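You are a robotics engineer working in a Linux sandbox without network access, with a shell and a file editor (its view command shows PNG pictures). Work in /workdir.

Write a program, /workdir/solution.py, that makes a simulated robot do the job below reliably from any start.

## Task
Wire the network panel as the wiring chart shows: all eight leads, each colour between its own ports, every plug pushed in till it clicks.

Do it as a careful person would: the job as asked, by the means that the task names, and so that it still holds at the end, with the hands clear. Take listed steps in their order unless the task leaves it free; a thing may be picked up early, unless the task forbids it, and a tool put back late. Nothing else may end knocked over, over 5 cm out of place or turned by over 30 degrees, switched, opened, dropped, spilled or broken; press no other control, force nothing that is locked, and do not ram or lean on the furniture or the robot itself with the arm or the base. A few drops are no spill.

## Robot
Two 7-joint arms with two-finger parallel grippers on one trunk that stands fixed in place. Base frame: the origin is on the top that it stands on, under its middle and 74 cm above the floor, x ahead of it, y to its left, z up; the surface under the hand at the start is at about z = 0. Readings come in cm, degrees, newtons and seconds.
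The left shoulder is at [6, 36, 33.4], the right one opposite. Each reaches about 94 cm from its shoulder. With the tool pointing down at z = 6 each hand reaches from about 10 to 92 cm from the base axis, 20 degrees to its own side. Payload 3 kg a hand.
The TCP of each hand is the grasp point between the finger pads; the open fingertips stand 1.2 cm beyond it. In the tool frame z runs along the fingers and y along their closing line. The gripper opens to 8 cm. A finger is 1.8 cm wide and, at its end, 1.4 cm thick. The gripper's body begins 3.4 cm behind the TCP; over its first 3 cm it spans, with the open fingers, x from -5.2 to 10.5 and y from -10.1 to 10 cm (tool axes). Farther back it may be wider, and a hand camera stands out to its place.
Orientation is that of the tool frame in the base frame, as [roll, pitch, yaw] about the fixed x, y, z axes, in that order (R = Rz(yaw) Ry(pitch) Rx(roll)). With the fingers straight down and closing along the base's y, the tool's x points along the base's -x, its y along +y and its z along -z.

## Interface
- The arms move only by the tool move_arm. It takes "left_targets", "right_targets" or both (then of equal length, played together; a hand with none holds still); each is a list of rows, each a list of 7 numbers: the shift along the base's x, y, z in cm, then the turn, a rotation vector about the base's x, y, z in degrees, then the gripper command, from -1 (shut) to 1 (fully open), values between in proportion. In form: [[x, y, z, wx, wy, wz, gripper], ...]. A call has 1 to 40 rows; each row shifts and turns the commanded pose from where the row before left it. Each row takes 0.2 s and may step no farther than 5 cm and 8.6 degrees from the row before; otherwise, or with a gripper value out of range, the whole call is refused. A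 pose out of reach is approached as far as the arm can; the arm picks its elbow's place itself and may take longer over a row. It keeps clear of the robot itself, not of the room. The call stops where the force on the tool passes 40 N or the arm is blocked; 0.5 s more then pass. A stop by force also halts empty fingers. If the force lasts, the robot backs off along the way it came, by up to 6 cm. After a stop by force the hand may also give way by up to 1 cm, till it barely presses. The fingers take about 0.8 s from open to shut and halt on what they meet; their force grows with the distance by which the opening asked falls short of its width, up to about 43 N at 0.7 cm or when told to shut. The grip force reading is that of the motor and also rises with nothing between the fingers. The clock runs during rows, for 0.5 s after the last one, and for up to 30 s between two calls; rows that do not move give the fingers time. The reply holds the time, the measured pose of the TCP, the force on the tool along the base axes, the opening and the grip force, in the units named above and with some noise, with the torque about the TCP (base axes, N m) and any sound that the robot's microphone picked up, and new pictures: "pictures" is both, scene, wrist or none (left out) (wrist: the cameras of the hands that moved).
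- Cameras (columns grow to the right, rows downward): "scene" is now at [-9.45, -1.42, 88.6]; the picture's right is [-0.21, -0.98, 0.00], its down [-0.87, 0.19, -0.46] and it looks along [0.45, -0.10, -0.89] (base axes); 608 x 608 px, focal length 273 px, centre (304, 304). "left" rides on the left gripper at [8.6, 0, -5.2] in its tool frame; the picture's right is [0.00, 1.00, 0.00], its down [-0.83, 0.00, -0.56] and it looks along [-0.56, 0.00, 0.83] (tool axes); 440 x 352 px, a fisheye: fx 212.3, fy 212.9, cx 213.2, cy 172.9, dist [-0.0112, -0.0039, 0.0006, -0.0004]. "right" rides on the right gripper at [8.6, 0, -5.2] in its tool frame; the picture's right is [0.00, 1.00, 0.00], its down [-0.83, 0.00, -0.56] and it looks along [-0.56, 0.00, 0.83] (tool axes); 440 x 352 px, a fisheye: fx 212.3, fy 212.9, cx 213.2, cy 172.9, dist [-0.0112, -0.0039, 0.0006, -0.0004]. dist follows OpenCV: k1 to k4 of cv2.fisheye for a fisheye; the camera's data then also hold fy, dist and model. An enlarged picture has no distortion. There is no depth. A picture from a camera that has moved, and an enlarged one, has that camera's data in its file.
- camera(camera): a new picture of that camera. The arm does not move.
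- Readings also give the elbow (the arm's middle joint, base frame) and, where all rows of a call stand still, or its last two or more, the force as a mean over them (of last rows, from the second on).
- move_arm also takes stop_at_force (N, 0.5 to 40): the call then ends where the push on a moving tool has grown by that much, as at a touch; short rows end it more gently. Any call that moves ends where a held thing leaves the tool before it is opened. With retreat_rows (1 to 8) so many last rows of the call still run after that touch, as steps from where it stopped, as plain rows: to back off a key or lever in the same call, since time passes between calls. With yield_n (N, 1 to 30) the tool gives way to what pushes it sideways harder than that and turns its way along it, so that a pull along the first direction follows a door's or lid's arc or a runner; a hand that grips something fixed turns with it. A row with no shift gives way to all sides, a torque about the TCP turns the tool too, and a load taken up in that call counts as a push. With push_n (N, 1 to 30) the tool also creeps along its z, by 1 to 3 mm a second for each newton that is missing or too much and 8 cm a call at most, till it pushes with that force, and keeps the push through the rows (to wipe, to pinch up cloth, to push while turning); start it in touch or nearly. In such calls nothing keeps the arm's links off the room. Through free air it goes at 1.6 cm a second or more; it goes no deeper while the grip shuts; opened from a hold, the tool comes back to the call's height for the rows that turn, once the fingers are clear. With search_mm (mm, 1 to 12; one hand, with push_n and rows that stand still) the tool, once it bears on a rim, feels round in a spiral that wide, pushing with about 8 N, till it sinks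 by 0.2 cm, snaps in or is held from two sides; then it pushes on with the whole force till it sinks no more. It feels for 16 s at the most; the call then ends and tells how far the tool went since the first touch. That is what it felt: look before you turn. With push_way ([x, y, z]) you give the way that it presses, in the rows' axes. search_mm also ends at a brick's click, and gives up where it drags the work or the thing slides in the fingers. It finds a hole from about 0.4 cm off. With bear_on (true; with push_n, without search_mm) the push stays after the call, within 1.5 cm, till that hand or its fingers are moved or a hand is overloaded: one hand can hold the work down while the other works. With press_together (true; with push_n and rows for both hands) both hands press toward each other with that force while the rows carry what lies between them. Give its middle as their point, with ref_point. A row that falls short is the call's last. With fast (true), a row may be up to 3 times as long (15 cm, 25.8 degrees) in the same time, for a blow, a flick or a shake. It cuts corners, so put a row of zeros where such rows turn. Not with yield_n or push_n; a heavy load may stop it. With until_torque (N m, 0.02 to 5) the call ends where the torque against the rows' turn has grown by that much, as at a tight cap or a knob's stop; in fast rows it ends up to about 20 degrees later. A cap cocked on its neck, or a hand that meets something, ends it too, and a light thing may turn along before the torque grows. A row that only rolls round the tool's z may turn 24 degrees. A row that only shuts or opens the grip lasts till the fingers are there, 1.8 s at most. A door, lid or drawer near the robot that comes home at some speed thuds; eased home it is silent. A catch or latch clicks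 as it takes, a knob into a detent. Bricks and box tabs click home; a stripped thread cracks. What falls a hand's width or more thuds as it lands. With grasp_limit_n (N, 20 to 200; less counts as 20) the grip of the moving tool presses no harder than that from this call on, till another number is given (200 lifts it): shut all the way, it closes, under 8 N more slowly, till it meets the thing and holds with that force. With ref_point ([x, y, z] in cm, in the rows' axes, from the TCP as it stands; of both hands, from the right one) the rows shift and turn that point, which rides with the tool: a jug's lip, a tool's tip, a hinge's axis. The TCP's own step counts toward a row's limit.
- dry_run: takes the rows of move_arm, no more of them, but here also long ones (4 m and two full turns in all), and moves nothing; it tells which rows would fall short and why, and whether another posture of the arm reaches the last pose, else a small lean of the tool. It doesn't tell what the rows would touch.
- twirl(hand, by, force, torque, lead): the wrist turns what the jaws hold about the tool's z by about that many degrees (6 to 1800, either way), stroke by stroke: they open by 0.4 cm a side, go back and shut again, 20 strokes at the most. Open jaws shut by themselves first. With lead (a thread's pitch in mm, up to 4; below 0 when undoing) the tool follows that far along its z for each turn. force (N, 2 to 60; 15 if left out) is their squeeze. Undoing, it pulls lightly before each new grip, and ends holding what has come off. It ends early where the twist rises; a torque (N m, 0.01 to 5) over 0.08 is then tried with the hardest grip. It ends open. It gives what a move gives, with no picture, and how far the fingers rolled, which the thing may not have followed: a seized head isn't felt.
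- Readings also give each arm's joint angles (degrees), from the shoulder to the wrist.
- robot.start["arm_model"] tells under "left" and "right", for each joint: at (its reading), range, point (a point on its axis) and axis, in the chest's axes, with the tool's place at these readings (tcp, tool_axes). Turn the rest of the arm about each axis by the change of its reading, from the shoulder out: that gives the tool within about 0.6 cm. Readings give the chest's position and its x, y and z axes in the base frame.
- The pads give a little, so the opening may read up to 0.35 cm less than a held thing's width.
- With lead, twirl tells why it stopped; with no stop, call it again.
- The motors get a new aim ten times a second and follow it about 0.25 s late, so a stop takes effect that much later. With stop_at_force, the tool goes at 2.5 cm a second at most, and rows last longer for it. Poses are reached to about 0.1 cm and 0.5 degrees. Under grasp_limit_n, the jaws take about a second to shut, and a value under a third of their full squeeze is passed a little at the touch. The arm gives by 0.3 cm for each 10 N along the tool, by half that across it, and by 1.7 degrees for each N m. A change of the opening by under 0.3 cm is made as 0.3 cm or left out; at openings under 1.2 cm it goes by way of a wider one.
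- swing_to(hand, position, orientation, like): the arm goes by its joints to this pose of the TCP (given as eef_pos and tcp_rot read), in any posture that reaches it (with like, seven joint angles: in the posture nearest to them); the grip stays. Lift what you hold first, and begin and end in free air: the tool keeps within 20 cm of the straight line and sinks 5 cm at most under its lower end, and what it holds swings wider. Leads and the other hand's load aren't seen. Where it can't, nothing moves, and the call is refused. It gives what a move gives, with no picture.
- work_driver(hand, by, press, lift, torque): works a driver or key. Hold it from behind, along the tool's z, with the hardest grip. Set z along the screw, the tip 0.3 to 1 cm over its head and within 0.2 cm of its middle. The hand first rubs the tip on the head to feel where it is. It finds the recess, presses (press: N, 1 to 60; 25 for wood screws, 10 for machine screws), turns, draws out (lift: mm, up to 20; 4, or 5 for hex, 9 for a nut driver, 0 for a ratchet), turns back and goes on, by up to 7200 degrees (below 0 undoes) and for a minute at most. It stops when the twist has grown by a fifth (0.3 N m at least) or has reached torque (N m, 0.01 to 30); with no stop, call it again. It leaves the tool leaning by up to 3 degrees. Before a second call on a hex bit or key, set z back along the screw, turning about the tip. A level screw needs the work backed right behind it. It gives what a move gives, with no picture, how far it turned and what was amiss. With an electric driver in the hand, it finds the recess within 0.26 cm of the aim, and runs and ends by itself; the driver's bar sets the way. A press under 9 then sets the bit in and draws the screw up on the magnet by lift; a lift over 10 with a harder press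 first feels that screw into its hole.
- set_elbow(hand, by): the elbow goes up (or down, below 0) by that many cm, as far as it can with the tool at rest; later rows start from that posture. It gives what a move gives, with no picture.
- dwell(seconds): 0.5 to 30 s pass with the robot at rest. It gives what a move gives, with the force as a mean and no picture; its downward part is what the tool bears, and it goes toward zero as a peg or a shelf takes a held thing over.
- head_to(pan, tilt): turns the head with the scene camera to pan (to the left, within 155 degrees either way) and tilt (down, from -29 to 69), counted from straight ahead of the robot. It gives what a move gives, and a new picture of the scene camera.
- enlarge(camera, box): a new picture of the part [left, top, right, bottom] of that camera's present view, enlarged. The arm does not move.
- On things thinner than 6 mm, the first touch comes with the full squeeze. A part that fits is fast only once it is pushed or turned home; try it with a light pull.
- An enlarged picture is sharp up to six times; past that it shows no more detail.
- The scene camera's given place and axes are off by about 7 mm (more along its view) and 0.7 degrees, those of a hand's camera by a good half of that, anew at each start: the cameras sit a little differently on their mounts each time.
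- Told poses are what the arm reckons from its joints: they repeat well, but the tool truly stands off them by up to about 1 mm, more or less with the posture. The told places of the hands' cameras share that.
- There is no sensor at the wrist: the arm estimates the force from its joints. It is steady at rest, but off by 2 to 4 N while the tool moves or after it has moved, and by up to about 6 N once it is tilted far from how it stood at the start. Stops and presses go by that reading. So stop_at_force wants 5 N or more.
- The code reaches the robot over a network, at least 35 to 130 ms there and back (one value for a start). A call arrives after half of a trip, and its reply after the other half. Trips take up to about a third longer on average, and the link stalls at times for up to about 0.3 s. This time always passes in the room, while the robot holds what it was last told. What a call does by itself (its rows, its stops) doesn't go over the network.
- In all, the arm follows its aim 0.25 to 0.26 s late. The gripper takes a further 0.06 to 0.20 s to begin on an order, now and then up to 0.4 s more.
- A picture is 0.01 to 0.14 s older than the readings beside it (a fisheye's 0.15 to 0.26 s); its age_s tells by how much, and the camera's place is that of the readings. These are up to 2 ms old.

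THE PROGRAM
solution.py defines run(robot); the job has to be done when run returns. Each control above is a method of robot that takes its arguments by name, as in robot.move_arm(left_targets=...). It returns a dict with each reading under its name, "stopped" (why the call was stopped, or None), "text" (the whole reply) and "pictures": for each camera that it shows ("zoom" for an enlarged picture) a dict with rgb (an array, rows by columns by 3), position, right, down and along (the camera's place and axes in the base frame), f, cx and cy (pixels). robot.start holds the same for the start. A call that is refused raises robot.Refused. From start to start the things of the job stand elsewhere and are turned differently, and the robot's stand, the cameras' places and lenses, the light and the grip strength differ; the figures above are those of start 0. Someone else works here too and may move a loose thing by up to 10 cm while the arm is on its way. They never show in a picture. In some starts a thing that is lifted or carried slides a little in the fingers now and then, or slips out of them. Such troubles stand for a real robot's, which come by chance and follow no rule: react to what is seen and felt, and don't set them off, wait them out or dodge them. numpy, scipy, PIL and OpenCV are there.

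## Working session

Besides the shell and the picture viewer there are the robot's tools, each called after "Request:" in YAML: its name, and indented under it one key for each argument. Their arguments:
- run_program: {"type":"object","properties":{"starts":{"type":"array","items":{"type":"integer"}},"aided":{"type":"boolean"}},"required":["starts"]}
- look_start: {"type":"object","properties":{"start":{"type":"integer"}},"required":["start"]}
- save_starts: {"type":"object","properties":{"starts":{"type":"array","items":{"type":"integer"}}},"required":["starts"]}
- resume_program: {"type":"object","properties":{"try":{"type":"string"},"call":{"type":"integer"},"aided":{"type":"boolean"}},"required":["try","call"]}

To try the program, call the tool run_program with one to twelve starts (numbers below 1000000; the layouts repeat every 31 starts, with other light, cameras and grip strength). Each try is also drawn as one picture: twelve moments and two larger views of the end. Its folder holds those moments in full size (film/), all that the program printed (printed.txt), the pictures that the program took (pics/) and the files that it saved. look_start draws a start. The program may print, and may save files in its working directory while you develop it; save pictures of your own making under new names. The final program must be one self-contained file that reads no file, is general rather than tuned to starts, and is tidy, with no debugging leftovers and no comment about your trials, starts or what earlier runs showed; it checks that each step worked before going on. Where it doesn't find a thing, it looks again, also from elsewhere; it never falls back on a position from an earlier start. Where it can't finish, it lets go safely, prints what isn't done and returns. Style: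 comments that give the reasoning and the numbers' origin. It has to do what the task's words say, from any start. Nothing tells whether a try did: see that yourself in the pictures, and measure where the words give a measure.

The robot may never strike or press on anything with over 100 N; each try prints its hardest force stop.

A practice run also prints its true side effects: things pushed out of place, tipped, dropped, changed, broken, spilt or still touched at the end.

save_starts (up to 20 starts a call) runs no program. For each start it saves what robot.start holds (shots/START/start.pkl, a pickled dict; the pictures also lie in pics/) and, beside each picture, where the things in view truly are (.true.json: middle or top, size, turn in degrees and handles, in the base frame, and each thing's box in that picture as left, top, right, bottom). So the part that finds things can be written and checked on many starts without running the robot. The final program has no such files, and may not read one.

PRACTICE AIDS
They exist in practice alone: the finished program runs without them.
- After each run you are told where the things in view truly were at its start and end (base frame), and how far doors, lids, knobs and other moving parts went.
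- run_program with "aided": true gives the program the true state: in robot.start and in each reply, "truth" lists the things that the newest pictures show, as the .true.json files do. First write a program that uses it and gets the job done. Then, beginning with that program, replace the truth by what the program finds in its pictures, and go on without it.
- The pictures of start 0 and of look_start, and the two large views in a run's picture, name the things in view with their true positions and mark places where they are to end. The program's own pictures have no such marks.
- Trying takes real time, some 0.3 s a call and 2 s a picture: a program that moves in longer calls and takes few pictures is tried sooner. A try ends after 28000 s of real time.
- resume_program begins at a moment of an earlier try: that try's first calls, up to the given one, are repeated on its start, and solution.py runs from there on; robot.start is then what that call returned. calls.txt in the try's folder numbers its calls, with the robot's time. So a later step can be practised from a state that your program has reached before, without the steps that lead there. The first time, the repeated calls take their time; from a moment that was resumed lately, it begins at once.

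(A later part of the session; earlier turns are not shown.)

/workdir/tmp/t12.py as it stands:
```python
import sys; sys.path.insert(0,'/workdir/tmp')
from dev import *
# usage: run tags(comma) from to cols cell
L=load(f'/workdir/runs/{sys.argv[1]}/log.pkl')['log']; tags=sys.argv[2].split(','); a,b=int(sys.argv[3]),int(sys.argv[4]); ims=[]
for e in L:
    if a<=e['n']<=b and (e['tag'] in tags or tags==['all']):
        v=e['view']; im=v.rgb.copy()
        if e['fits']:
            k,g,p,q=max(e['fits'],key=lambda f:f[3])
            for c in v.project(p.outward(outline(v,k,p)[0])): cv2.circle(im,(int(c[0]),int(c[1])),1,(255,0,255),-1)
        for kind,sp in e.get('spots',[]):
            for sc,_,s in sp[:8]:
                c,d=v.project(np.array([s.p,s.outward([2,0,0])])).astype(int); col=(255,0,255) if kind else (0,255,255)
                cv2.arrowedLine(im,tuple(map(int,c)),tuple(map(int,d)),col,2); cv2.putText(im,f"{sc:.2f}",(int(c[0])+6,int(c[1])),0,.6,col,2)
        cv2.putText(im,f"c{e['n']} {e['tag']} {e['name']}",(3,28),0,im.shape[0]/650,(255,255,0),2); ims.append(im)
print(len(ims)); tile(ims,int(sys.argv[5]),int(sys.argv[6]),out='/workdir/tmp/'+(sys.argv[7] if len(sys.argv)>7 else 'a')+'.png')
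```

Request:
run_program:
  starts: [33,34,38,44]

```text
start 33: the program ran to its end; ended at 466 s after 301 calls; force stops 0; side effects: none; picture: runs/022_start33/film.png
truly, at the start (base frame, cm): yellow network lead middle [38.0, 16.5, 0.2]; yellow network plug middle [25.6, 17.4, 0.7], turned -94.0 degrees; yellow network plug middle [50.3, 15.6, 0.7], turned -94.0 degrees; white usb lead middle [37.1, 21.2, 0.2]; white usb plug middle [24.8, 21.9, 0.5], turned -93.0 degrees; white usb plug middle [49.2, 20.5, 0.5], turned -93.0 degrees; black power lead middle [44.4, 24.4, 0.2]; black power plug middle [32.3, 25.9, 0.6], turned -97.0 degrees; black power plug middle [56.5, 22.8, 0.6], turned -97.0 degrees; black power lead middle [33.1, 31.7, 0.2]; black power plug middle [20.8, 31.9, 0.6], turned -91.0 degrees; black power plug middle [45.2, 31.4, 0.6], turned -91.0 degrees; blue network lead middle [31.6, -31.0, 0.3]; blue network plug middle [19.6, -28.1, 0.7], turned -103.0 degrees; blue network plug middle [43.7, -33.8, 0.7], turned -103.0 degrees; green network lead middle [32.3, -36.4, 0.2]
truly, at the end (base frame, cm): yellow network lead middle [38.0, 16.5, 0.2]; yellow network plug middle [25.6, 17.4, 0.7], turned -94.0 degrees; yellow network plug middle [50.3, 15.6, 0.7], turned -94.0 degrees; white usb lead middle [37.1, 21.2, 0.2]; white usb plug middle [24.8, 21.9, 0.5], turned -93.0 degrees; white usb plug middle [49.2, 20.5, 0.5], turned -93.0 degrees; black power lead middle [37.2, -6.4, 10.1]; black power plug middle [32.5, -8.4, 4.7], turned 98.0 degrees; black power plug middle [43.8, -6.7, 4.7], turned -104.0 degrees; black power lead middle [42.5, -45.0, 1.9]; black power plug middle [42.0, -50.8, 0.8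], turned 54.0 degrees; black power plug middle [35.6, -48.3, 0.7], turned -13.0 degrees; blue network lead middle [36.5, -18.6, 9.1]; blue network plug middle [32.5, -11.8, 4.5], turned 89.0 degrees; blue network plug middle [43.5, -25.0, 4.6], turned -91.0 degrees; green network lead middle [32.3, -36.4, 0.2]
5, 0.32), (0.65, 0.41)] [0.41]
[356s c226]  twist 0 > 0 cost 0.2 roll -12 entry 0 crowd 0.0 0.0
[362s c230]   shut 0.99
black lead: the fingers closed to 0.99 cm
[372s c236]  holds {'left': ('power', False)}
[396s c251]  hang right [ 0.1  0.3 16.1] ax[-1.  5.] hd10 [(0.62, 0.26), (0.62, 0.35)] [0.35]
[396s c251]  twist 0 > 0 cost 0.5 roll -16 entry -2 crowd 0.0 0.4
[403s c255]   shut 1.06
[404s c257]   grip right [ 0.27 -0.   -2.23] 0.75
[440s c282]  hang left none [(0.43, 0.15), (0.5, 0.47), (0.42, 0.31)] [0.31]
black lead: no plug was seen hanging still
[447s c286] swing left [ 37 -34 -54 140 -30  65 -88] [ -12  -20  -10  141   -4   58 -109]
[447s c287]  holds {'right': ('power', True)}
[458s c291]   text: right hand out of reach, approached as far as the arm can: row 9 (row 9: joint 6 at its end (1 is at the shoulder); short by 1.8 cm and 3.0 degrees)
[458s c291] short lay_out right [ 47.  -48.4   3.2] [-3.4 -0.   8.5] [ 2. 14.  0.] [ -11  -20  -10  141   -4   58 -109] [   8   12  -36  169  -28  -33 -167]
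black lead: a hand fell short of its aim
[459s c294]  holds {'right': ('power', True)}
[460s c295]   text: right hand out of reach, approached as far as the arm can: row 1 (row 1: joint 6 at its end (1 is at the shoulder); short by 2.9 cm and 0.0 degrees)
[460s c295] short give_up right [ 43.6 -48.4   5. ] [0.  0.  6.3] [0. 0. 0.] [ -11  -20  -10  141   -4   58 -109] [  -3   12  -24  169  -23  -33 -172]
[462s c297]   text: right hand out of reach, approached as far as the arm can: row 1 (row 1: joint 4 at its end (1 is at the shoulder); short by 1.4 cm and 0.0 degrees)
[462s c297] short park right [ 46. -52.  32.] [ -4.    3.9 -18.1] [-26. -22.  78.] [ -11  -20  -10  141   -4   58 -109] [  -2    2  -26  174  -22  -27 -176]
[463s c298]   text: right hand out of reach, approached as far as the arm can: row 1 (row 1: joint 4 at its end (1 is at the shoulder); short by 3.8 cm and 0.0 degrees)
[463s c298] short park right [ 42.  -48.1  30. ] [  0.   -0.1 -15.9] [0. 0. 0.] [ -11  -20  -10  141   -4   58 -109] [  -2    1  -26  174  -22  -26 -176]
[466s c299] swing right [  -2    1  -26  174  -22  -26 -176] [ -10  -20  -11  141   -4   58 -108]
[466s c301]  panel [-0.02  0.04] 0.0 chart [23.   1.5]
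not plugged in: MODEM LAN, MODEM POWER, SUPPLY A, SUPPLY C, SUPPLY D, DOORBELL POWER, THERMOSTAT USB, ROUTER USB, ROUTER WAN, ROUTER LAN 2, LOCK HUB POWER, LOCK HUB LAN
[466s c301] wall 977 {'move_arm': 695, 'enlarge': 156, 'dry_run': 8, 'dwell': 74, 'swing_to': 13}

start 34: the program ran to its end; ended at 457 s after 297 calls; force stops 0; side effects: none; picture: runs/022_start34/film.png
truly, at the start (base frame, cm): yellow network lead middle [35.7, 11.7, 0.3]; yellow network plug middle [23.3, 11.7, 0.7], turned -91.0 degrees; yellow network plug middle [48.1, 11.6, 0.7], turned -90.0 degrees; white usb lead middle [25.3, 12.5, 0.2]; white usb plug middle [13.6, 8.9, 0.5], turned -73.0 degrees; white usb plug middle [36.9, 16.0, 0.5], turned -73.0 degrees; black power lead middle [46.2, 22.0, 0.2]; black power plug middle [33.9, 21.1, 0.6], turned -86.0 degrees; black power plug middle [58.3, 22.8, 0.6], turned -86.0 degrees; black power lead middle [33.5, 24.8, 0.2]; black power plug middle [21.6, 21.8, 0.6], turned -76.0 degrees; black power plug middle [45.3, 27.7, 0.6], turned -76.0 degrees; blue network lead middle [36.5, -37.1, 0.5]; blue network plug middle [24.5, -37.3, 0.7], turned -84.0 degrees; blue network plug middle [48.6, -37.9, 0.7], turned -95.0 degrees; green network lead middle [40.3, -40.8, 0.5]
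truly, at the end (base frame, cm): yellow network lead middle [35.7, 11.7, 0.3]; yellow network plug middle [23.3, 11.7, 0.7], turned -91.0 degrees; yellow network plug middle [48.1, 11.6, 0.7], turned -90.0 degrees; white usb lead middle [25.3, 12.5, 0.2]; white usb plug middle [13.6, 8.9, 0.5], turned -73.0 degrees; white usb plug middle [36.9, 16.0, 0.5], turned -73.0 degrees; black power lead middle [37.5, -11.6, 10.2]; black power plug middle [32.8, -13.0, 4.7], turned 85.0 degrees; black power plug middle [43.8, -10.5, 4.7], turned -43.0 degrees; black power lead middle [38.1, 24.9, 0.5]; black power plug middle [33.9, 35.5, 0.6], turned -176.0 degrees; black power plug middle [47.6, 19.0, 0.8], turned -101.0 degrees; blue network lead middle [37.9, -22.5, 9.1]; blue network plug middle [33.1, -16.4, 4.5], turned 95.0 degrees; blue network plug middle [45.0, -28.7, 4.5], turned -86.0 degrees; green network lead middle [42.6, -37.7, 0.7]
s c164] swing left [-135   41  120  139  -37   69  -82] [ -12  -20   -9  141   -4   58 -109]
[251s c166]   grip right [ 0.15 -0.   -1.64] 0.82
[251s c167]   port [0.02 0.1 ]
[256s c169]    press 20  off [0.01 0.  ] depth 1.3 [-0.   0.  -0.1] SNAP
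[266s c172] swing right [-138   38  122  139  -34   68  -85] [ -12  -20  -10  141   -4   58 -108]
[266s c174]  panel [ 0.01 -0.02] 0.0 chart [22.  -2.5]
[266s c174] == SUPPLY B left power 55
[266s c174] == ROUTER POWER right power 0
[276s c182]  gripped left power lean 0 [58.3 22.8  1.6] moved [-0.2 -0.1] 1.05 [(0.88, 0.0)]
[305s c200]  hang right [-0.1 -0.9 16.4] ax[-3.  1.] hd-18 [(0.63, 0.4), (0.64, 0.46)] [0.46]
[305s c200]  twist 0 > 0 cost 0.4 roll -16 entry -2 crowd 0.0 0.4
[311s c204]   shut 1.1
[313s c206]   grip right [ 0.57 -0.03 -2.14] 0.8
[339s c224]  hang left [-0.5 -0.1  6.4] ax[ -4. -12.] hd-4 [(0.54, 0.37), (0.56, 0.46)] [0.46]
[339s c224]  twist 0 > 0 cost 0.3 roll 12 entry 2 crowd 0.0 0.4
[346s c228]   shut 1.1
[348s c230]   grip left [ 0.27 -0.02 -1.93] 0.77
[353s c233]   grip right [ 0.21  0.06 -2.06] 0.77
[353s c234]   port [-0.04  0.03]
[357s c236]    press 20  off [ 0.08 -0.02] depth 0.94 [0.2 0.3 0. ] SNAP
[366s c240]   grip left [ 0.05  0.04 -1.95] 0.78
[366s c241]   port [-0.01 -0.04]
[370s c243]    press 20  off [-0.19  0.02] depth 0.48 [0.3 0.7 0.2] 
[372s c244]    press 28  off [-0.18  0.01] depth 0.53 [0.3 0.6 0.1] 
[374s c246]   grip left [ 0.03  0.03 -1.95] 0.8
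[374s c247]   port [0.01 0.03]
[378s c249]    press 20  off [-0.14  0.01] depth 0.91 [-0.1 -2.4 -0.5] SNAP
[387s c252] swing left [ 41 -36 -57 140 -33  66 -86] [ -12  -20  -10  141   -4   58 -109]
[387s c254]  panel [ 0.01 -0.03] 0.0 chart [22.  -2.5]
[387s c254] == SUPPLY C left power 55
[387s c254] == LOCK HUB POWER right power 0
[396s c262]  gripped left power lean 0 [45.  27.7  1.6] moved [-0.3 -0.2] 1.05 [(0.79, 0.0)]
[426s c279]  hang right [-0.3 -0.2 16.2] ax[-3.  2.] hd-7 [(0.62, 0.38), (0.64, 0.42)] [0.42]
[426s c279]  twist 0 > 0 cost 0.0 roll -4 entry 0 crowd 0.0 0.0
[432s c283]   shut 0.0
black lead: the fingers closed to 0.0 cm
[442s c289]  holds {'left': ('power', False)}
[453s c294]  laid out
[457s c297]  panel [ 0.01 -0.03] 0.0 chart [22.  -2.5]
not plugged in: MODEM LAN, MODEM POWER, SUPPLY A, SUPPLY C, SUPPLY D, DOORBELL POWER, THERMOSTAT USB, ROUTER USB, ROUTER WAN, ROUTER LAN 2, LOCK HUB POWER, LOCK HUB LAN
[457s c297] wall 945 {'move_arm': 665, 'enlarge': 144, 'dry_run': 13, 'dwell': 75, 'swing_to': 16}

start 38: the program ran to its end; ended at 458 s after 299 calls; force stops 0; side effects: none; picture: runs/022_start38/film.png
truly, at the start (base frame, cm): yellow network lead middle [39.2, 11.6, 0.2]; yellow network plug middle [26.8, 11.8, 0.7], turned -91.0 degrees; yellow network plug middle [51.6, 11.4, 0.7], turned -91.0 degrees; white usb lead middle [30.5, 16.3, 0.2]; white usb plug middle [18.4, 15.2, 0.5], turned -84.0 degrees; white usb plug middle [42.7, 17.5, 0.5], turned -84.0 degrees; black power lead middle [31.7, 22.1, 0.2]; black power plug middle [19.4, 22.8, 0.6], turned -93.0 degrees; black power plug middle [43.8, 21.4, 0.6], turned -93.0 degrees; black power lead middle [38.8, 26.8, 0.2]; black power plug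 middle [26.6, 28.2, 0.6], turned -97.0 degrees; black power plug middle [50.9, 25.3, 0.6], turned -97.0 degrees; blue network lead middle [34.8, -38.3, 0.2]; blue network plug middle [22.4, -38.7, 0.7], turned -88.0 degrees; blue network plug middle [47.1, -37.8, 0.7], turned -88.0 degrees; green network lead middle [46.8, -39.6, 0.2]
truly, at the end (base frame, cm): yellow network lead middle [39.2, 11.6, 0.2]; yellow network plug middle [26.8, 11.8, 0.7], turned -91.0 degrees; yellow network plug middle [51.6, 11.4, 0.7], turned -91.0 degrees; white usb lead middle [30.5, 16.3, 0.2]; white usb plug middle [18.4, 15.2, 0.5], turned -84.0 degrees; white usb plug middle [42.7, 17.5, 0.5], turned -84.0 degrees; black power lead middle [38.0, -46.7, 1.7]; black power plug middle [44.4, -48.7, 0.6], turned 178.0 degrees; black power plug middle [36.0, -55.5, 0.7], turned -172.0 degrees; black power lead middle [36.7, -12.3, 10.1]; black power plug middle [32.1, -14.0, 4.7], turned 88.0 degrees; black power plug middle [43.0, -10.9, 4.7], turned -37.0 degrees; blue network lead middle [37.7, -23.3, 9.2]; blue network plug middle [32.5, -17.4, 4.5], turned 96.0 degrees; blue network plug middle [45.2, -29.1, 4.5], turned -83.0 degrees; green network lead middle [46.7, -39.0, 0.2]
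hut 1.1
[346s c229]   grip left [ 0.37 -0.01 -2.14] 0.75
[352s c232]   grip right [-0.03  0.06 -1.92] 0.79
[352s c233]   port [ 0.02 -0.01]
[356s c235]    press 20  off [-0.09 -0.04] depth 0.96 [ 0.2 -0.  -0.4] SNAP
[365s c239]   grip left [ 0.21  0.05 -2.11] 0.79
[365s c240]   port [-0.05 -0.08]
[369s c242]    press 20  off [-0.02 -0.01] depth 0.92 [0.1 0.1 0.2] SNAP
[378s c245] swing left [ 39 -35 -56 140 -32  65 -87] [ -12  -20   -9  141   -4   58 -109]
[378s c247]  panel [0.02 0.03] -0.0 chart [21.  -1.8]
[378s c247] == SUPPLY C left power 55
[378s c247] == LOCK HUB POWER right power 0
[388s c255]  gripped left power lean 0 [44.  21.4  1.6] moved [ 0. -0.] 1.04 [(0.78, 0.0)]
[418s c272]  hang right [-0.3 -0.6 16.4] ax[-4.  3.] hd7 [(0.6, 0.45), (0.62, 0.42)] [0.42]
[418s c272]  twist 0 > 0 cost 0.1 roll 0 entry -2 crowd 0.0 0.2
[424s c276]   shut 1.02
[426s c278]   grip right [ 1.45  0.01 -1.62] 0.73
black lead: the plug sits badly in the fingers
[428s c281]  holds {'left': ('power', False), 'right': ('power', False)}
[447s c289]   text: right hand out of reach, approached as far as the arm can: row 9 (row 9: joint 6 at its end (1 is at the shoulder); short by 1.7 cm and 3.0 degrees)
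[447s c289] short lay_out right [ 47.  -50.    3.2] [-3.3 -0.1  8.3] [ 3. 14. -0.] [ 16 -24 -36 141 -16  60 -99] [  -3   12  -28  168  -30  -33 -169]
black lead: a hand fell short of its aim
[448s c292]  holds {'right': ('power', False)}
[450s c293]   text: right hand out of reach, approached as far as the arm can: row 1 (row 1: joint 6 at its end (1 is at the shoulder); short by 1.9 cm and 0.0 degrees)
[450s c293] short give_up right [ 43.7 -50.1   5. ] [-0.   0.   5.1] [0. 0. 0.] [ 16 -24 -36 141 -16  60 -99] [ -42   15   14  168  -11  -33 -188]
[452s c295]   text: right hand out of reach, approached as far as the arm can: row 2 (row 2: joint 4 at its end (1 is at the shoulder); short by 4.2 cm and 0.0 degrees)
[452s c295] short park right [ 46. -52.  32.] [ -4.7   2.4 -17.8] [-26. -22.  78.] [ 16 -24 -36 141 -16  60 -99] [ -48    1   15  174  -27  -26 -176]
[458s c297] swing right [ -60  -20   21  145 -137  -33  -61] [ -11  -20  -10  141   -4   58 -108]
[458s c299]  panel [0.02 0.03] -0.0 chart [21.  -1.8]
not plugged in: MODEM LAN, MODEM POWER, SUPPLY A, SUPPLY C, SUPPLY D, DOORBELL POWER, THERMOSTAT USB, ROUTER USB, ROUTER WAN, ROUTER LAN 2, LOCK HUB POWER, LOCK HUB LAN
[458s c299] wall 946 {'move_arm': 669, 'enlarge': 140, 'dry_run': 11, 'dwell': 75, 'swing_to': 16}

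start 44: the program ran to its end; ended at 489 s after 308 calls; force stops 0; side effects: none; picture: runs/022_start44/film.png
truly, at the start (base frame, cm): yellow network lead middle [33.2, 10.6, 0.2]; yellow network plug middle [20.8, 11.0, 0.7], turned -92.0 degrees; yellow network plug middle [45.6, 10.2, 0.7], turned -92.0 degrees; white usb lead middle [33.0, 16.1, 0.2]; white usb plug middle [20.8, 16.1, 0.5], turned -90.0 degrees; white usb plug middle [45.2, 16.1, 0.5], turned -90.0 degrees; black power lead middle [32.9, 25.4, 0.2]; black power plug middle [21.8, 30.7, 0.6], turned -115.0 degrees; black power plug middle [43.9, 20.1, 0.6], turned -116.0 degrees; black power lead middle [42.3, 18.2, 0.2]; black power plug middle [30.9, 23.0, 0.6], turned -106.0 degrees; black power plug middle [53.9, 14.6, 0.6], turned -112.0 degrees; blue network lead middle [34.5, -37.7, 0.2]; blue network plug middle [22.1, -38.4, 0.7], turned -87.0 degrees; blue network plug middle [46.9, -37.1, 0.7], turned -87.0 degrees; green network lead middle [36.6, -44.8, 0.3]
truly, at the end (base frame, cm): yellow network lead middle [33.2, 10.6, 0.2]; yellow network plug middle [20.8, 11.0, 0.7], turned -92.0 degrees; yellow network plug middle [45.6, 10.2, 0.7], turned -92.0 degrees; white usb lead middle [33.0, 16.1, 0.2]; white usb plug middle [20.8, 16.1, 0.5], turned -90.0 degrees; white usb plug middle [45.2, 16.1, 0.5], turned -90.0 degrees; black power lead middle [32.9, 25.4, 0.2]; black power plug middle [21.8, 30.7, 0.6], turned -115.0 degrees; black power plug middle [43.9, 20.1, 0.6], turned -116.0 degrees; black power lead middle [42.3, 18.2, 0.2]; black power plug middle [30.9, 23.0, 0.6], turned -106.0 degrees; black power plug middle [53.9,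 14.6, 0.6], turned -112.0 degrees; blue network lead middle [46.1, 27.8, 1.7]; blue network plug middle [52.7, 22.0, 1.0], turned 121.0 degrees; blue network plug middle [38.9, 26.9, 0.8], turned -134.0 degrees; green network lead middle [36.7, -44.7, 0.3]
. 16.] hd-22 [(0.83, 0.36), (0.9, 0.48)] [0.48, 0.47, 0.33, 0.41, 0.43, 0.36]
[296s c187]  twist -90 > 10 cost 17.8 roll -12 entry 0 crowd 0.2 0.2
[318s c202]  hang left [-0.1 -3.2  3.8] ax[-17.   7.] hd-160 [(0.79, 0.31), (0.88, 0.36)] [0.31, 0.32, 0.27, 0.26, 0.33, 0.36]
[318s c203]  twist 10 > 70 cost 23.9 roll 12 entry 2 crowd 0.0 0.1
[340s c218]  hang left [ 3.6 -1.7  4.2] ax[-19.  -2.] hd-137 [(0.83, 0.37), (0.89, 0.39)] [0.37, 0.33, 0.3, 0.28, 0.39, 0.36]
[347s c220] STOP stopped in row 5 (left hand): the arm was blocked (hand on something outside); the commanded pose is now the m
[347s c220]   text: the left wrist leant on something, up to 120 N | hardest press of base, trunk or arm so far: 120 N
[347s c220] short take_hanging left [51.9 22.3  6.6] [-1.3  0.3  1.4] [ 0. -1.  1.] [   9   37   -2  107   23   86 -137] [ 14  11  37 126 -20   8 -53]
blue lead: stopped in row 5 (left hand): the arm was blocked (hand on something outside); the commanded pose is now the measured one
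[353s c224]  holds {'right': ('lan across', False)}
[366s c229]  laid out
[378s c240] STOP stopped in row 3 (right hand): the force on the tool changed by as much as was asked; the commanded pose now l
[378s c240]   text: hardest press of base, trunk or arm so far: 120 N
[378s c240] short grip_lying right [ 37.  -48.8   1.6] [ 0.1 -0.   0.5] [-0.  0. -0.] [  -7  -20  -14  141   -6   58 -107] [-21  17   0 164   2   0 -84]
[380s c241]  gripped right lan lean 0 [ 37.1 -48.8   2.1] moved [-0.2  0.2] 1.39 [(0.98, 0.29), (0.36, 0.43)]
[417s c265]  hang left [ 0.9 -0.2  7.3] ax[-26.  -4.] hd6 [(0.54, 0.13), (0.82, 0.49), (0.87, 0.54)] [0.54, 0.37, 0.5, 0.5, 0.5, 0.53]
[417s c266]  twist 0 > 70 cost 32.6 roll -0 entry 0 crowd 0.0 0.0
[439s c281]  hang left [2.2 0.3 7.7] ax[-16. -23.] hd-38 [(0.82, 0.48), (0.86, 0.47)] [0.43, 0.45, 0.47, 0.24, 0.24, 0.21]
[439s c282]  twist 70 > 30 cost 9.0 roll -4 entry 0 crowd 0.0 0.0
[451s c290]  hang left [ 1.9 -0.1  7.3] ax[-22. -13.] hd-62 [(0.83, 0.54)] [0.38, 0.37, 0.54, 0.54, 0.36, 0.38]
[458s c294]   shut 1.44
[461s c296]   grip left [ 0.13 -0.11 -2.01] 0.82
[483s c305]  laid out
[488s c308]  panel [0. 0.] 0.0 chart [21.8 -2.2]
not plugged in: MODEM LAN, MODEM POWER, SUPPLY A, SUPPLY B, SUPPLY C, SUPPLY D, DOORBELL POWER, DOORBELL LAN, THERMOSTAT USB, ROUTER USB, ROUTER WAN, ROUTER POWER, ROUTER LAN 1, ROUTER LAN 2, LOCK HUB POWER, LOCK HUB LAN
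[488s c308] wall 977 {'move_arm': 651, 'enlarge': 153, 'swing_to': 15, 'dry_run': 15, 'dwell': 113}
```

```bash
cd /workdir; sed -i "s/t=f'c{c} '+re.sub(r' \\\\\[\[^\\\\\[\]\*\\\\\]\$','',t)/t=f'c{c} '+re.sub(r' \\\\[[^\\\\[]*\\\\]\$','',t)/" tmp/lg.py; for s in 44 33 34 38; do python tmp/lg.py 022_start$s 0 400 | cut -c1-2600; done
```

```text
chart [21.8 -2.2 -3.3] 5.2 0.2 | 
48s == ROUTER LAN 1 L lan 0 | == DOORBELL LAN R lan across -90 | c37 gripped R None lean 0 [39.5 -37.9 1.4] 0.24 [(1.0, 0.0), (1.0, 0.0)] | laid out | c52 gripped R lan lean 0 [46.3 -54.4 1.6] 1.2 [(0.94, 0.25)] | c76 hang L [-3. 1.3 5.5] ax[2. 18.] hd-45 [(0.61, 0.26), (0.9, 0.43), (0.87, 0.38)] | twist -90 > 30 cost 5.4 roll -12 entry 0 crowd 0.0 0.0 | c92 hang L [0.6 -0.6 4.9] ax[-18. 9.] hd-68 [(0.87, 0.43), (0.91, 0.43)] | twist 30 > 20 cost 2.4 roll 12 entry 0 crowd 0.6 0.6 | c108 hang L [0.6 -0.5 4.9] ax[-18. 10.] hd-69 [(0.87, 0.4), (0.9, 0.44)] | c112 !! the fingers closed to 0.0 cm | c133 hang L [-4.9 0.3 4.9] ax[-8. 15.] hd-24 [(0.83, 0.35), (0.88, 0.46)] | twist -90 > 10 cost 17.0 roll -12 entry 0 crowd 0.1 0.1 | c149 hang L [-0.1 -2.9 4.] ax[-17. 8.] hd-159 [(0.77, 0.39), (0.81, 0.39)] | twist 10 > 70 cost 22.7 roll 12 entry 2 crowd 0.0 0.0 | c165 hang L [3.3 -1.5 4.4] ax[-18. -3.] hd-133 [(0.84, 0.38), (0.88, 0.46)] | c166 the arm would meet the other arm; short by 1.0 cm and 2.0 de | short take_hanging L [52. 24.1 8.1] | c166 !! a hand fell short of its aim | c186 hang L [-5.2 0.2 4.7] ax[-8. 16.] hd-22 [(0.83, 0.36), (0.9, 0.48)] | twist -90 > 10 cost 17.8 roll -12 entry 0 crowd 0.2 0.2 | c202 hang L [-0.1 -3.2 3.8] ax[-17. 7.] hd-160 [(0.79, 0.31), (0.88, 0.36)] | twist 10 > 70 cost 23.9 roll 12 entry 2 crowd 0.0 0.1 | c218 hang L [3.6 -1.7 4.2] ax[-19. -2.] hd-137 [(0.83, 0.37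), (0.89, 0.39)] | c220 text: the L wrist leant on something, up to 120 N | hardest  | short take_hanging L [51.9 22.3 6.6] | c220 !! stopped in row 5 (L hand): the arm was blocked (hand on something o | laid out | c240 text: hardest press of base, trunk or arm so far: 120 N | short grip_lying R [37. -48.8 1.6] | c241 gripped R lan lean 0 [37.1 -48.8 2.1] 1.39 [(0.98, 0.29), (0.36, 0.43)] | c265 hang L [0.9 -0.2 7.3] ax[-26. -4.] hd6 [(0.54, 0.13), (0.82, 0.49), (0.87, 0.54)] | twist 0 > 70 cost 32.6 roll -0 entry 0 crowd 0.0 0.0 | c281 hang L [2.2 0.3 7.7] ax[-16. -23.] hd-38 [(0.82, 0.48), (0.86, 0.47)] | twist 70 > 30 cost 9.0 roll -4 entry 0 crowd 0.0 0.0 | c290 hang L [1.9 -0.1 7.3] ax[-22. -13.] hd-62 [(0.83, 0.54)] | gL(0.13,-2.01) 0.82 | laid out | panel [0. 0.] 0.0 chart [21.8 -2.2] | c308 !! not plugged in: MODEM LAN, MODEM POWER, SUPPLY A, SUPPLY B, SUPPLY C,  | wall 977 {'move_arm': 651, 'enlarge': 153, 'swing_to': 15, 'dry_run': 15, 'dwell': 113}
chart [23. 1.5 -3.4] -1.0 -1.0 | 
42s == ROUTER LAN 1 L lan 0 | == DOORBELL LAN R lan 0 | c35 gripped R lan lean 0 [43.6 -33.8 1.6] 1.41 [(0.73, 0.01)] | no reach <genexpr> {'R': [36.0, -31.0, 42.0]} | c53 hang L [0.3 0.7 6.6] ax[-1. -4.] hd-3 [(0.84, 0.49), (0.87, 0.54)] | twist 0 > 80 cost 36.8 roll 8 entry 0 crowd 0.5 0.5 | c62 hang L [1.1 1.1 7.1] ax[1. -2.] hd-32 [(0.88, 0.53)] | twist 80 > 30 cost 13.4 roll -12 entry -2 crowd 0.0 0.7 | c71 hang L [1. 0.8 6.6] ax[0. -3.] hd-64 [(0.87, 0.53)] | gL(0.19,-2.02) 0.81 | c83 the arm would meet the other arm; short by 0.4 cm and 1.0 de | short see_hanging R [38.5 18.9 32.7] | c90 the arm would meet the other arm; short by 0.6 cm and 3.0 de | short see_hanging R [38.4 19.1 32.7] | c95 hang R [-0.5 -0. 16.7] ax[-5. 10.] hd-72 [(0.81, 0.34), (0.81, 0.38)] | twist 0 > 0 cost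 0.4 roll -8 entry -2 crowd 0.0 0.6 | gR(0.59,-2.26) 0.75 | gL(0.21,-2.11) 0.84 | port [-0.03 -0.06] | p20 d1.33 t-0 SNAP[-0.05 -0.01] | gR(0.49,-2.27) 0.77 | port [0.05 -0.06] | p20 d1.3 t-0 SNAP[-0.01 -0.01] | panel [-0.03 0.03] 0.0 chart [23. 1.5] | 
181s == SUPPLY B L power 0 | == ROUTER POWER R power 0 | c127 gripped L power lean 0 [57. 22.6 1.6] 1.03 [(0.83, 0.0)] | c144 hang R [-0.2 -1.5 16.5] ax[-4. 1.] hd23 [(0.67, 0.29), (0.62, 0.36)] | twist 0 > 0 cost 0.4 roll -16 entry -2 crowd 0.0 0.2 | gR(0.31,-2.05) 0.76 | c168 hang L [-0.9 -0.2 6.4] ax[-9. -13.] hd25 [(0.49, 0.39), (0.52, 0.37)] | twist 0 > 0 cost 0.2 roll 4 entry 2 crowd 0.0 0.5 | gL(0.25,-1.94) 0.74 | gR(0.33,-2.02) 0.79 | port [0.02 -0.05] | p20 d0.92 t0 SNAP[-0.13 -0.02] | gL(0.21,-1.99) 0.78 | port [0.01 -0.06] | p20 d0.02 t0 | p20s d0.47 t-0 | p28 d0.58 t0 | gL(0.23,-1.98) 0.74 | port [-0. -0.01] | p20 d0.03 t-3 | p20s d0.95 t-3 SNAP[-0.26 -0.03] | panel [-0.02 0.04] 0.0 chart [23. 1.5] | 
318s == SUPPLY C L power 0 | == LOCK HUB POWER R power 0 | c208 gripped L power lean 0 [45.2 31.3 1.6] 1.03 [(0.83, 0.0)] | no reach <genexpr> {'L': [37.0, 31.0, 42.0]} | c226 hang R [-0.2 -0.4 16.2] ax[-1. 5.] hd-4 [(0.65, 0.32), (0.65, 0.41)] | twist 0 > 0 cost 0.2 roll -12 entry 0 crowd 0.0 0.0 | c230 !! the fingers closed to 0.99 cm | c251 hang R [0.1 0.3 16.1] ax[-1. 5.] hd10 [(0.62, 0.26), (0.62, 0.35)] | twist 0 > 0 cost 0.5 roll -16 entry -2 crowd 0.0 0.4 | gR(0.27,-2.23) 0.75 | c282 hang L none [(0.43, 0.15), (0.5, 0.47), (0.42, 0.31)] | c282 !! no plug was seen hanging still | c291 joint 6 at its end (1 is at the shoulder); short by 1.8 cm a | short lay_out R [47. -48.4 3.2] | c291 !! a hand fell short of its aim | c295 joint 6 at its end (1 is at the shoulder); short by 2.9 cm a | short give_up R [43.6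 -48.4 5.] | c297 joint 4 at its end (1 is at the shoulder); short by 1.4 cm a | short park R [46. -52. 32.] | c298 joint 4 at its end (1 is at the shoulder); short by 3.8 cm a | short park R [42. -48.1 30.] | panel [-0.02 0.04] 0.0 chart [23. 1.5] | c301 !! not plugged in: MODEM LAN, MODEM POWER, SUPPLY A, SUPPLY C, SUPPLY D,  | wall 977 {'move_arm': 695, 'enlarge': 156, 'dry_run': 8, 'dwell': 74, 'swing_to': 13}
chart [22. -2.5 -3.4] 3.7 3.7 | 
42s == ROUTER LAN 1 L lan 0 | == DOORBELL LAN R lan across -90 | c35 gripped R lan lean 0 [48.2 -37.8 1.7] 1.4 [(0.8, 0.14)] | c53 hang L [0.1 -0.4 6.4] ax[-2. -8.] hd4 [(0.82, 0.39), (0.82, 0.42)] | twist 0 > 70 cost 34.9 roll -8 entry -2 crowd 0.0 0.2 | c69 hang L [1.3 0.9 6.9] ax[1. 1.] hd-130 [(0.86, 0.43), (0.87, 0.35)] | twist 70 > 100 cost 4.6 roll -12 entry -2 crowd 0.0 0.4 | c92 hang L [1.8 1.5 7.2] ax[2. -2.] hd-20 [(0.87, 0.4), (0.9, 0.43), (0.9, 0.4)] | gL(0.29,-2.25) 0.83 | c106 the arm would meet the other arm; short by 0.5 cm and 3.0 de | short see_hanging R [51.5 14.5 32.8] | c113 the arm would meet the other arm; short by 0.6 cm and 4.0 de | short see_hanging R [51.6 14.6 32.8] | c116 hang R [-2. -1. 16.9] ax[-10. 7.] hd-48 [(0.83, 0.46), (0.87, 0.44)] | twist 90 > -30 cost 7.8 roll 0 entry -2 crowd 0.0 0.8 | c120 the arm would meet the other arm; short by 1.0 cm and 5.0 de | short see_hanging R [38.6 14.4 32.8] | c122 the arm would meet the other arm; short by 0.3 cm and 2.0 de | short see_hanging R [51.5 14.5 32.8] | c127 the arm would meet the other arm; short by 0.7 cm and 4.0 de | short see_hanging R [38.8 14.3 32.8] | c129 the arm would meet the other arm; short by 0.4 cm and 2.0 de | short see_hanging R [51.5 14.5 32.8] | c132 hang R [0.3 -0.1 16.5] ax[-4. 12.] hd-101 [(0.83, 0.45), (0.81, 0.41)] | twist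 -30 > 60 cost 29.4 roll 4 entry 2 crowd 0.3 0.4 | c138 the arm would meet the other arm; short by 0.4 cm and 3.0 de | short see_hanging R [51.5 14.5 32.8] | c145 the arm would meet the other arm; short by 0.4 cm and 2.0 de | short see_hanging R [51.5 14.5 32.8] | c148 hang R [-1.4 -0.2 16.6] ax[-7. 8.] hd-59 [(0.85, 0.38), (0.86, 0.41)] | gR(0.03,-1.66) 0.85 | no reach escorted {'L': [33.0, -16.0, 11.0], 'R': [34.0, -31.0, 16.0]} | gL(0.43,-2.29) 0.86 | port [-0.07 -0.02] | p20 d1.21 t-0 SNAP[-0.03 -0.05] | gR(0.15,-1.64) 0.82 | port [0.02 0.1] | p20 d1.3 t0 SNAP[0.01 0.] | panel [0.01 -0.02] 0.0 chart [22. -2.5] | 
266s == SUPPLY B L power 55 | == ROUTER POWER R power 0 | c182 gripped L power lean 0 [58.3 22.8 1.6] 1.05 [(0.88, 0.0)] | c200 hang R [-0.1 -0.9 16.4] ax[-3. 1.] hd-18 [(0.63, 0.4), (0.64, 0.46)] | twist 0 > 0 cost 0.4 roll -16 entry -2 crowd 0.0 0.4 | gR(0.57,-2.14) 0.8 | c224 hang L [-0.5 -0.1 6.4] ax[-4. -12.] hd-4 [(0.54, 0.37), (0.56, 0.46)] | twist 0 > 0 cost 0.3 roll 12 entry 2 crowd 0.0 0.4 | gL(0.27,-1.93) 0.77 | gR(0.21,-2.06) 0.77 | port [-0.04 0.03] | p20 d0.94 t0 SNAP[0.08 -0.02] | gL(0.05,-1.95) 0.78 | port [-0.01 -0.04] | p20 d0.48 t1 | p28 d0.53 t1 | gL(0.03,-1.95) 0.8 | port [0.01 0.03] | p20 d0.91 t-2 SNAP[-0.14 0.01] | panel [0.01 -0.03] 0.0 chart [22. -2.5] | 
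387s == SUPPLY C L power 55 | == LOCK HUB POWER R power 0 | c262 gripped L power lean 0 [45. 27.7 1.6] 1.05 [(0.79, 0.0)] | c279 hang R [-0.3 -0.2 16.2] ax[-3. 2.] hd-7 [(0.62, 0.38), (0.64, 0.42)] | twist 0 > 0 cost 0.0 roll -4 entry 0 crowd 0.0 0.0 | c283 !! the fingers closed to 0.0 cm | laid out | panel [0.01 -0.03] 0.0 chart [22. -2.5] | c297 !! not plugged in: MODEM LAN, MODEM POWER, SUPPLY A, SUPPLY C, SUPPLY D,  | wall 945 {'move_arm': 665, 'enlarge': 144, 'dry_run': 13, 'dwell': 75, 'swing_to': 16}
chart [21. -1.8 -3.4] 7.0 -2.0 | 
42s == ROUTER LAN 1 L lan 0 | == DOORBELL LAN R lan across -90 | c35 gripped R lan lean 0 [46.6 -37.8 1.6] 1.41 [(0.85, 0.29)] | no reach <genexpr> {'R': [39.0, -38.0, 42.0]} | c38 heard: thud | short lift R [38.6 -37.8 42.] | c38 !! stopped in row 7 (R hand): the held thing L the tool; the comma | c51 gripped R lan lean -25 [46.9 -37.1 1.8] 1.41 [(0.88, 0.18)] | no reach <genexpr> {'R': [39.0, -37.0, 42.0]} | no reach <genexpr> {'R': [39.0, -37.0, 42.0]} | c70 hang L [-0.1 -0. 6.7] ax[-3. -3.] hd-1 [(0.7, 0.34), (0.88, 0.56)] | twist 0 > 80 cost 39.1 roll 12 entry 0 crowd 0.4 0.4 | c79 hang L [2.1 1.4 7.4] ax[-1. -4.] hd-39 [(0.84, 0.56)] | twist 80 > 40 cost 9.3 roll 16 entry 2 crowd 0.0 0.4 | c88 hang L [1.8 0.8 6.8] ax[-1. -1.] hd-60 [(0.84, 0.53)] | gL(0.21,-2.19) 0.81 | c112 hang R [-2.3 -1.1 17.1] ax[-13. 11.] hd-50 [(0.88, 0.5), (0.87, 0.44)] | twist 90 > -30 cost 8.6 roll -4 entry 0 crowd 0.0 0.0 | c128 hang R [0.4 0.1 16.2] ax[-3. 19.] hd-91 [(0.84, 0.37), (0.83, 0.39)] | twist -30 > 50 cost 38.6 roll 4 entry 2 crowd 0.4 0.5 | c144 hang R [-1.5 -0.1 16.4] ax[-10. 16.] hd-58 [(0.83, 0.46), (0.84, 0.43)] | gR(0.05,-1.87) 0.81 | gL(0.27,-2.26) 0.83 | port [-0.11 0.02] | p20 d0.63 t-0 | p28 d0.84 t-0 | gL(0.13,-2.24) 0.83 | port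 [0. 0.01] | p20 d1.21 t-3 SNAP[0.04 -0.02] | gR(0.15,-1.88) 0.82 | port [-0.03 0.1] | p20 d1.29 t-1 SNAP[0.04 0.01] | panel [-0.02 0.03] -0.0 chart [21. -1.8] | 
263s == SUPPLY B L power 55 | == ROUTER POWER R power 0 | c182 gripped L power lean 0 [50.9 25.3 1.6] 1.04 [(0.83, 0.0)] | c199 hang R [-0.3 -0.3 16.1] ax[-3. 3.] hd-15 [(0.6, 0.34), (0.6, 0.37)] | twist 0 > 0 cost 0.4 roll -16 entry -2 crowd 0.0 0.4 | gR(-0.01,-1.9) 0.78 | c223 hang L [-0.3 0.1 6.5] ax[-3. -10.] hd-2 [(0.51, 0.36), (0.51, 0.38)] | twist 0 > 0 cost 0.3 roll 12 entry 2 crowd 0.0 0.5 | gL(0.37,-2.14) 0.75 | gR(-0.03,-1.92) 0.79 | port [0.02 -0.01] | p20 d0.96 t-0 SNAP[-0.09 -0.04] | gL(0.21,-2.11) 0.79 | port [-0.05 -0.08] | p20 d0.92 t0 SNAP[-0.02 -0.01] | panel [0.02 0.03] -0.0 chart [21. -1.8] | 
378s == SUPPLY C L power 55 | == LOCK HUB POWER R power 0 | c255 gripped L power lean 0 [44. 21.4 1.6] 1.04 [(0.78, 0.0)] | c272 hang R [-0.3 -0.6 16.4] ax[-4. 3.] hd7 [(0.6, 0.45), (0.62, 0.42)] | twist 0 > 0 cost 0.1 roll 0 entry -2 crowd 0.0 0.2 | gR(1.45,-1.62) 0.73 | c278 !! the plug sits badly in the fingers | c289 joint 6 at its end (1 is at the shoulder); short by 1.7 cm a | short lay_out R [47. -50. 3.2] | c289 !! a hand fell short of its aim | c293 joint 6 at its end (1 is at the shoulder); short by 1.9 cm a | short give_up R [43.7 -50.1 5.] | c295 joint 4 at its end (1 is at the shoulder); short by 4.2 cm a | short park R [46. -52. 32.] | panel [0.02 0.03] -0.0 chart [21. -1.8] | c299 !! not plugged in: MODEM LAN, MODEM POWER, SUPPLY A, SUPPLY C, SUPPLY D,  | wall 946 {'move_arm': 669, 'enlarge': 140, 'dry_run': 11, 'dwell': 75, 'swing_to': 16}
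```

```bash
cd /workdir && python tmp/t12.py 022_start44 see_hanging 30 130 6 320
```

```text
25
```

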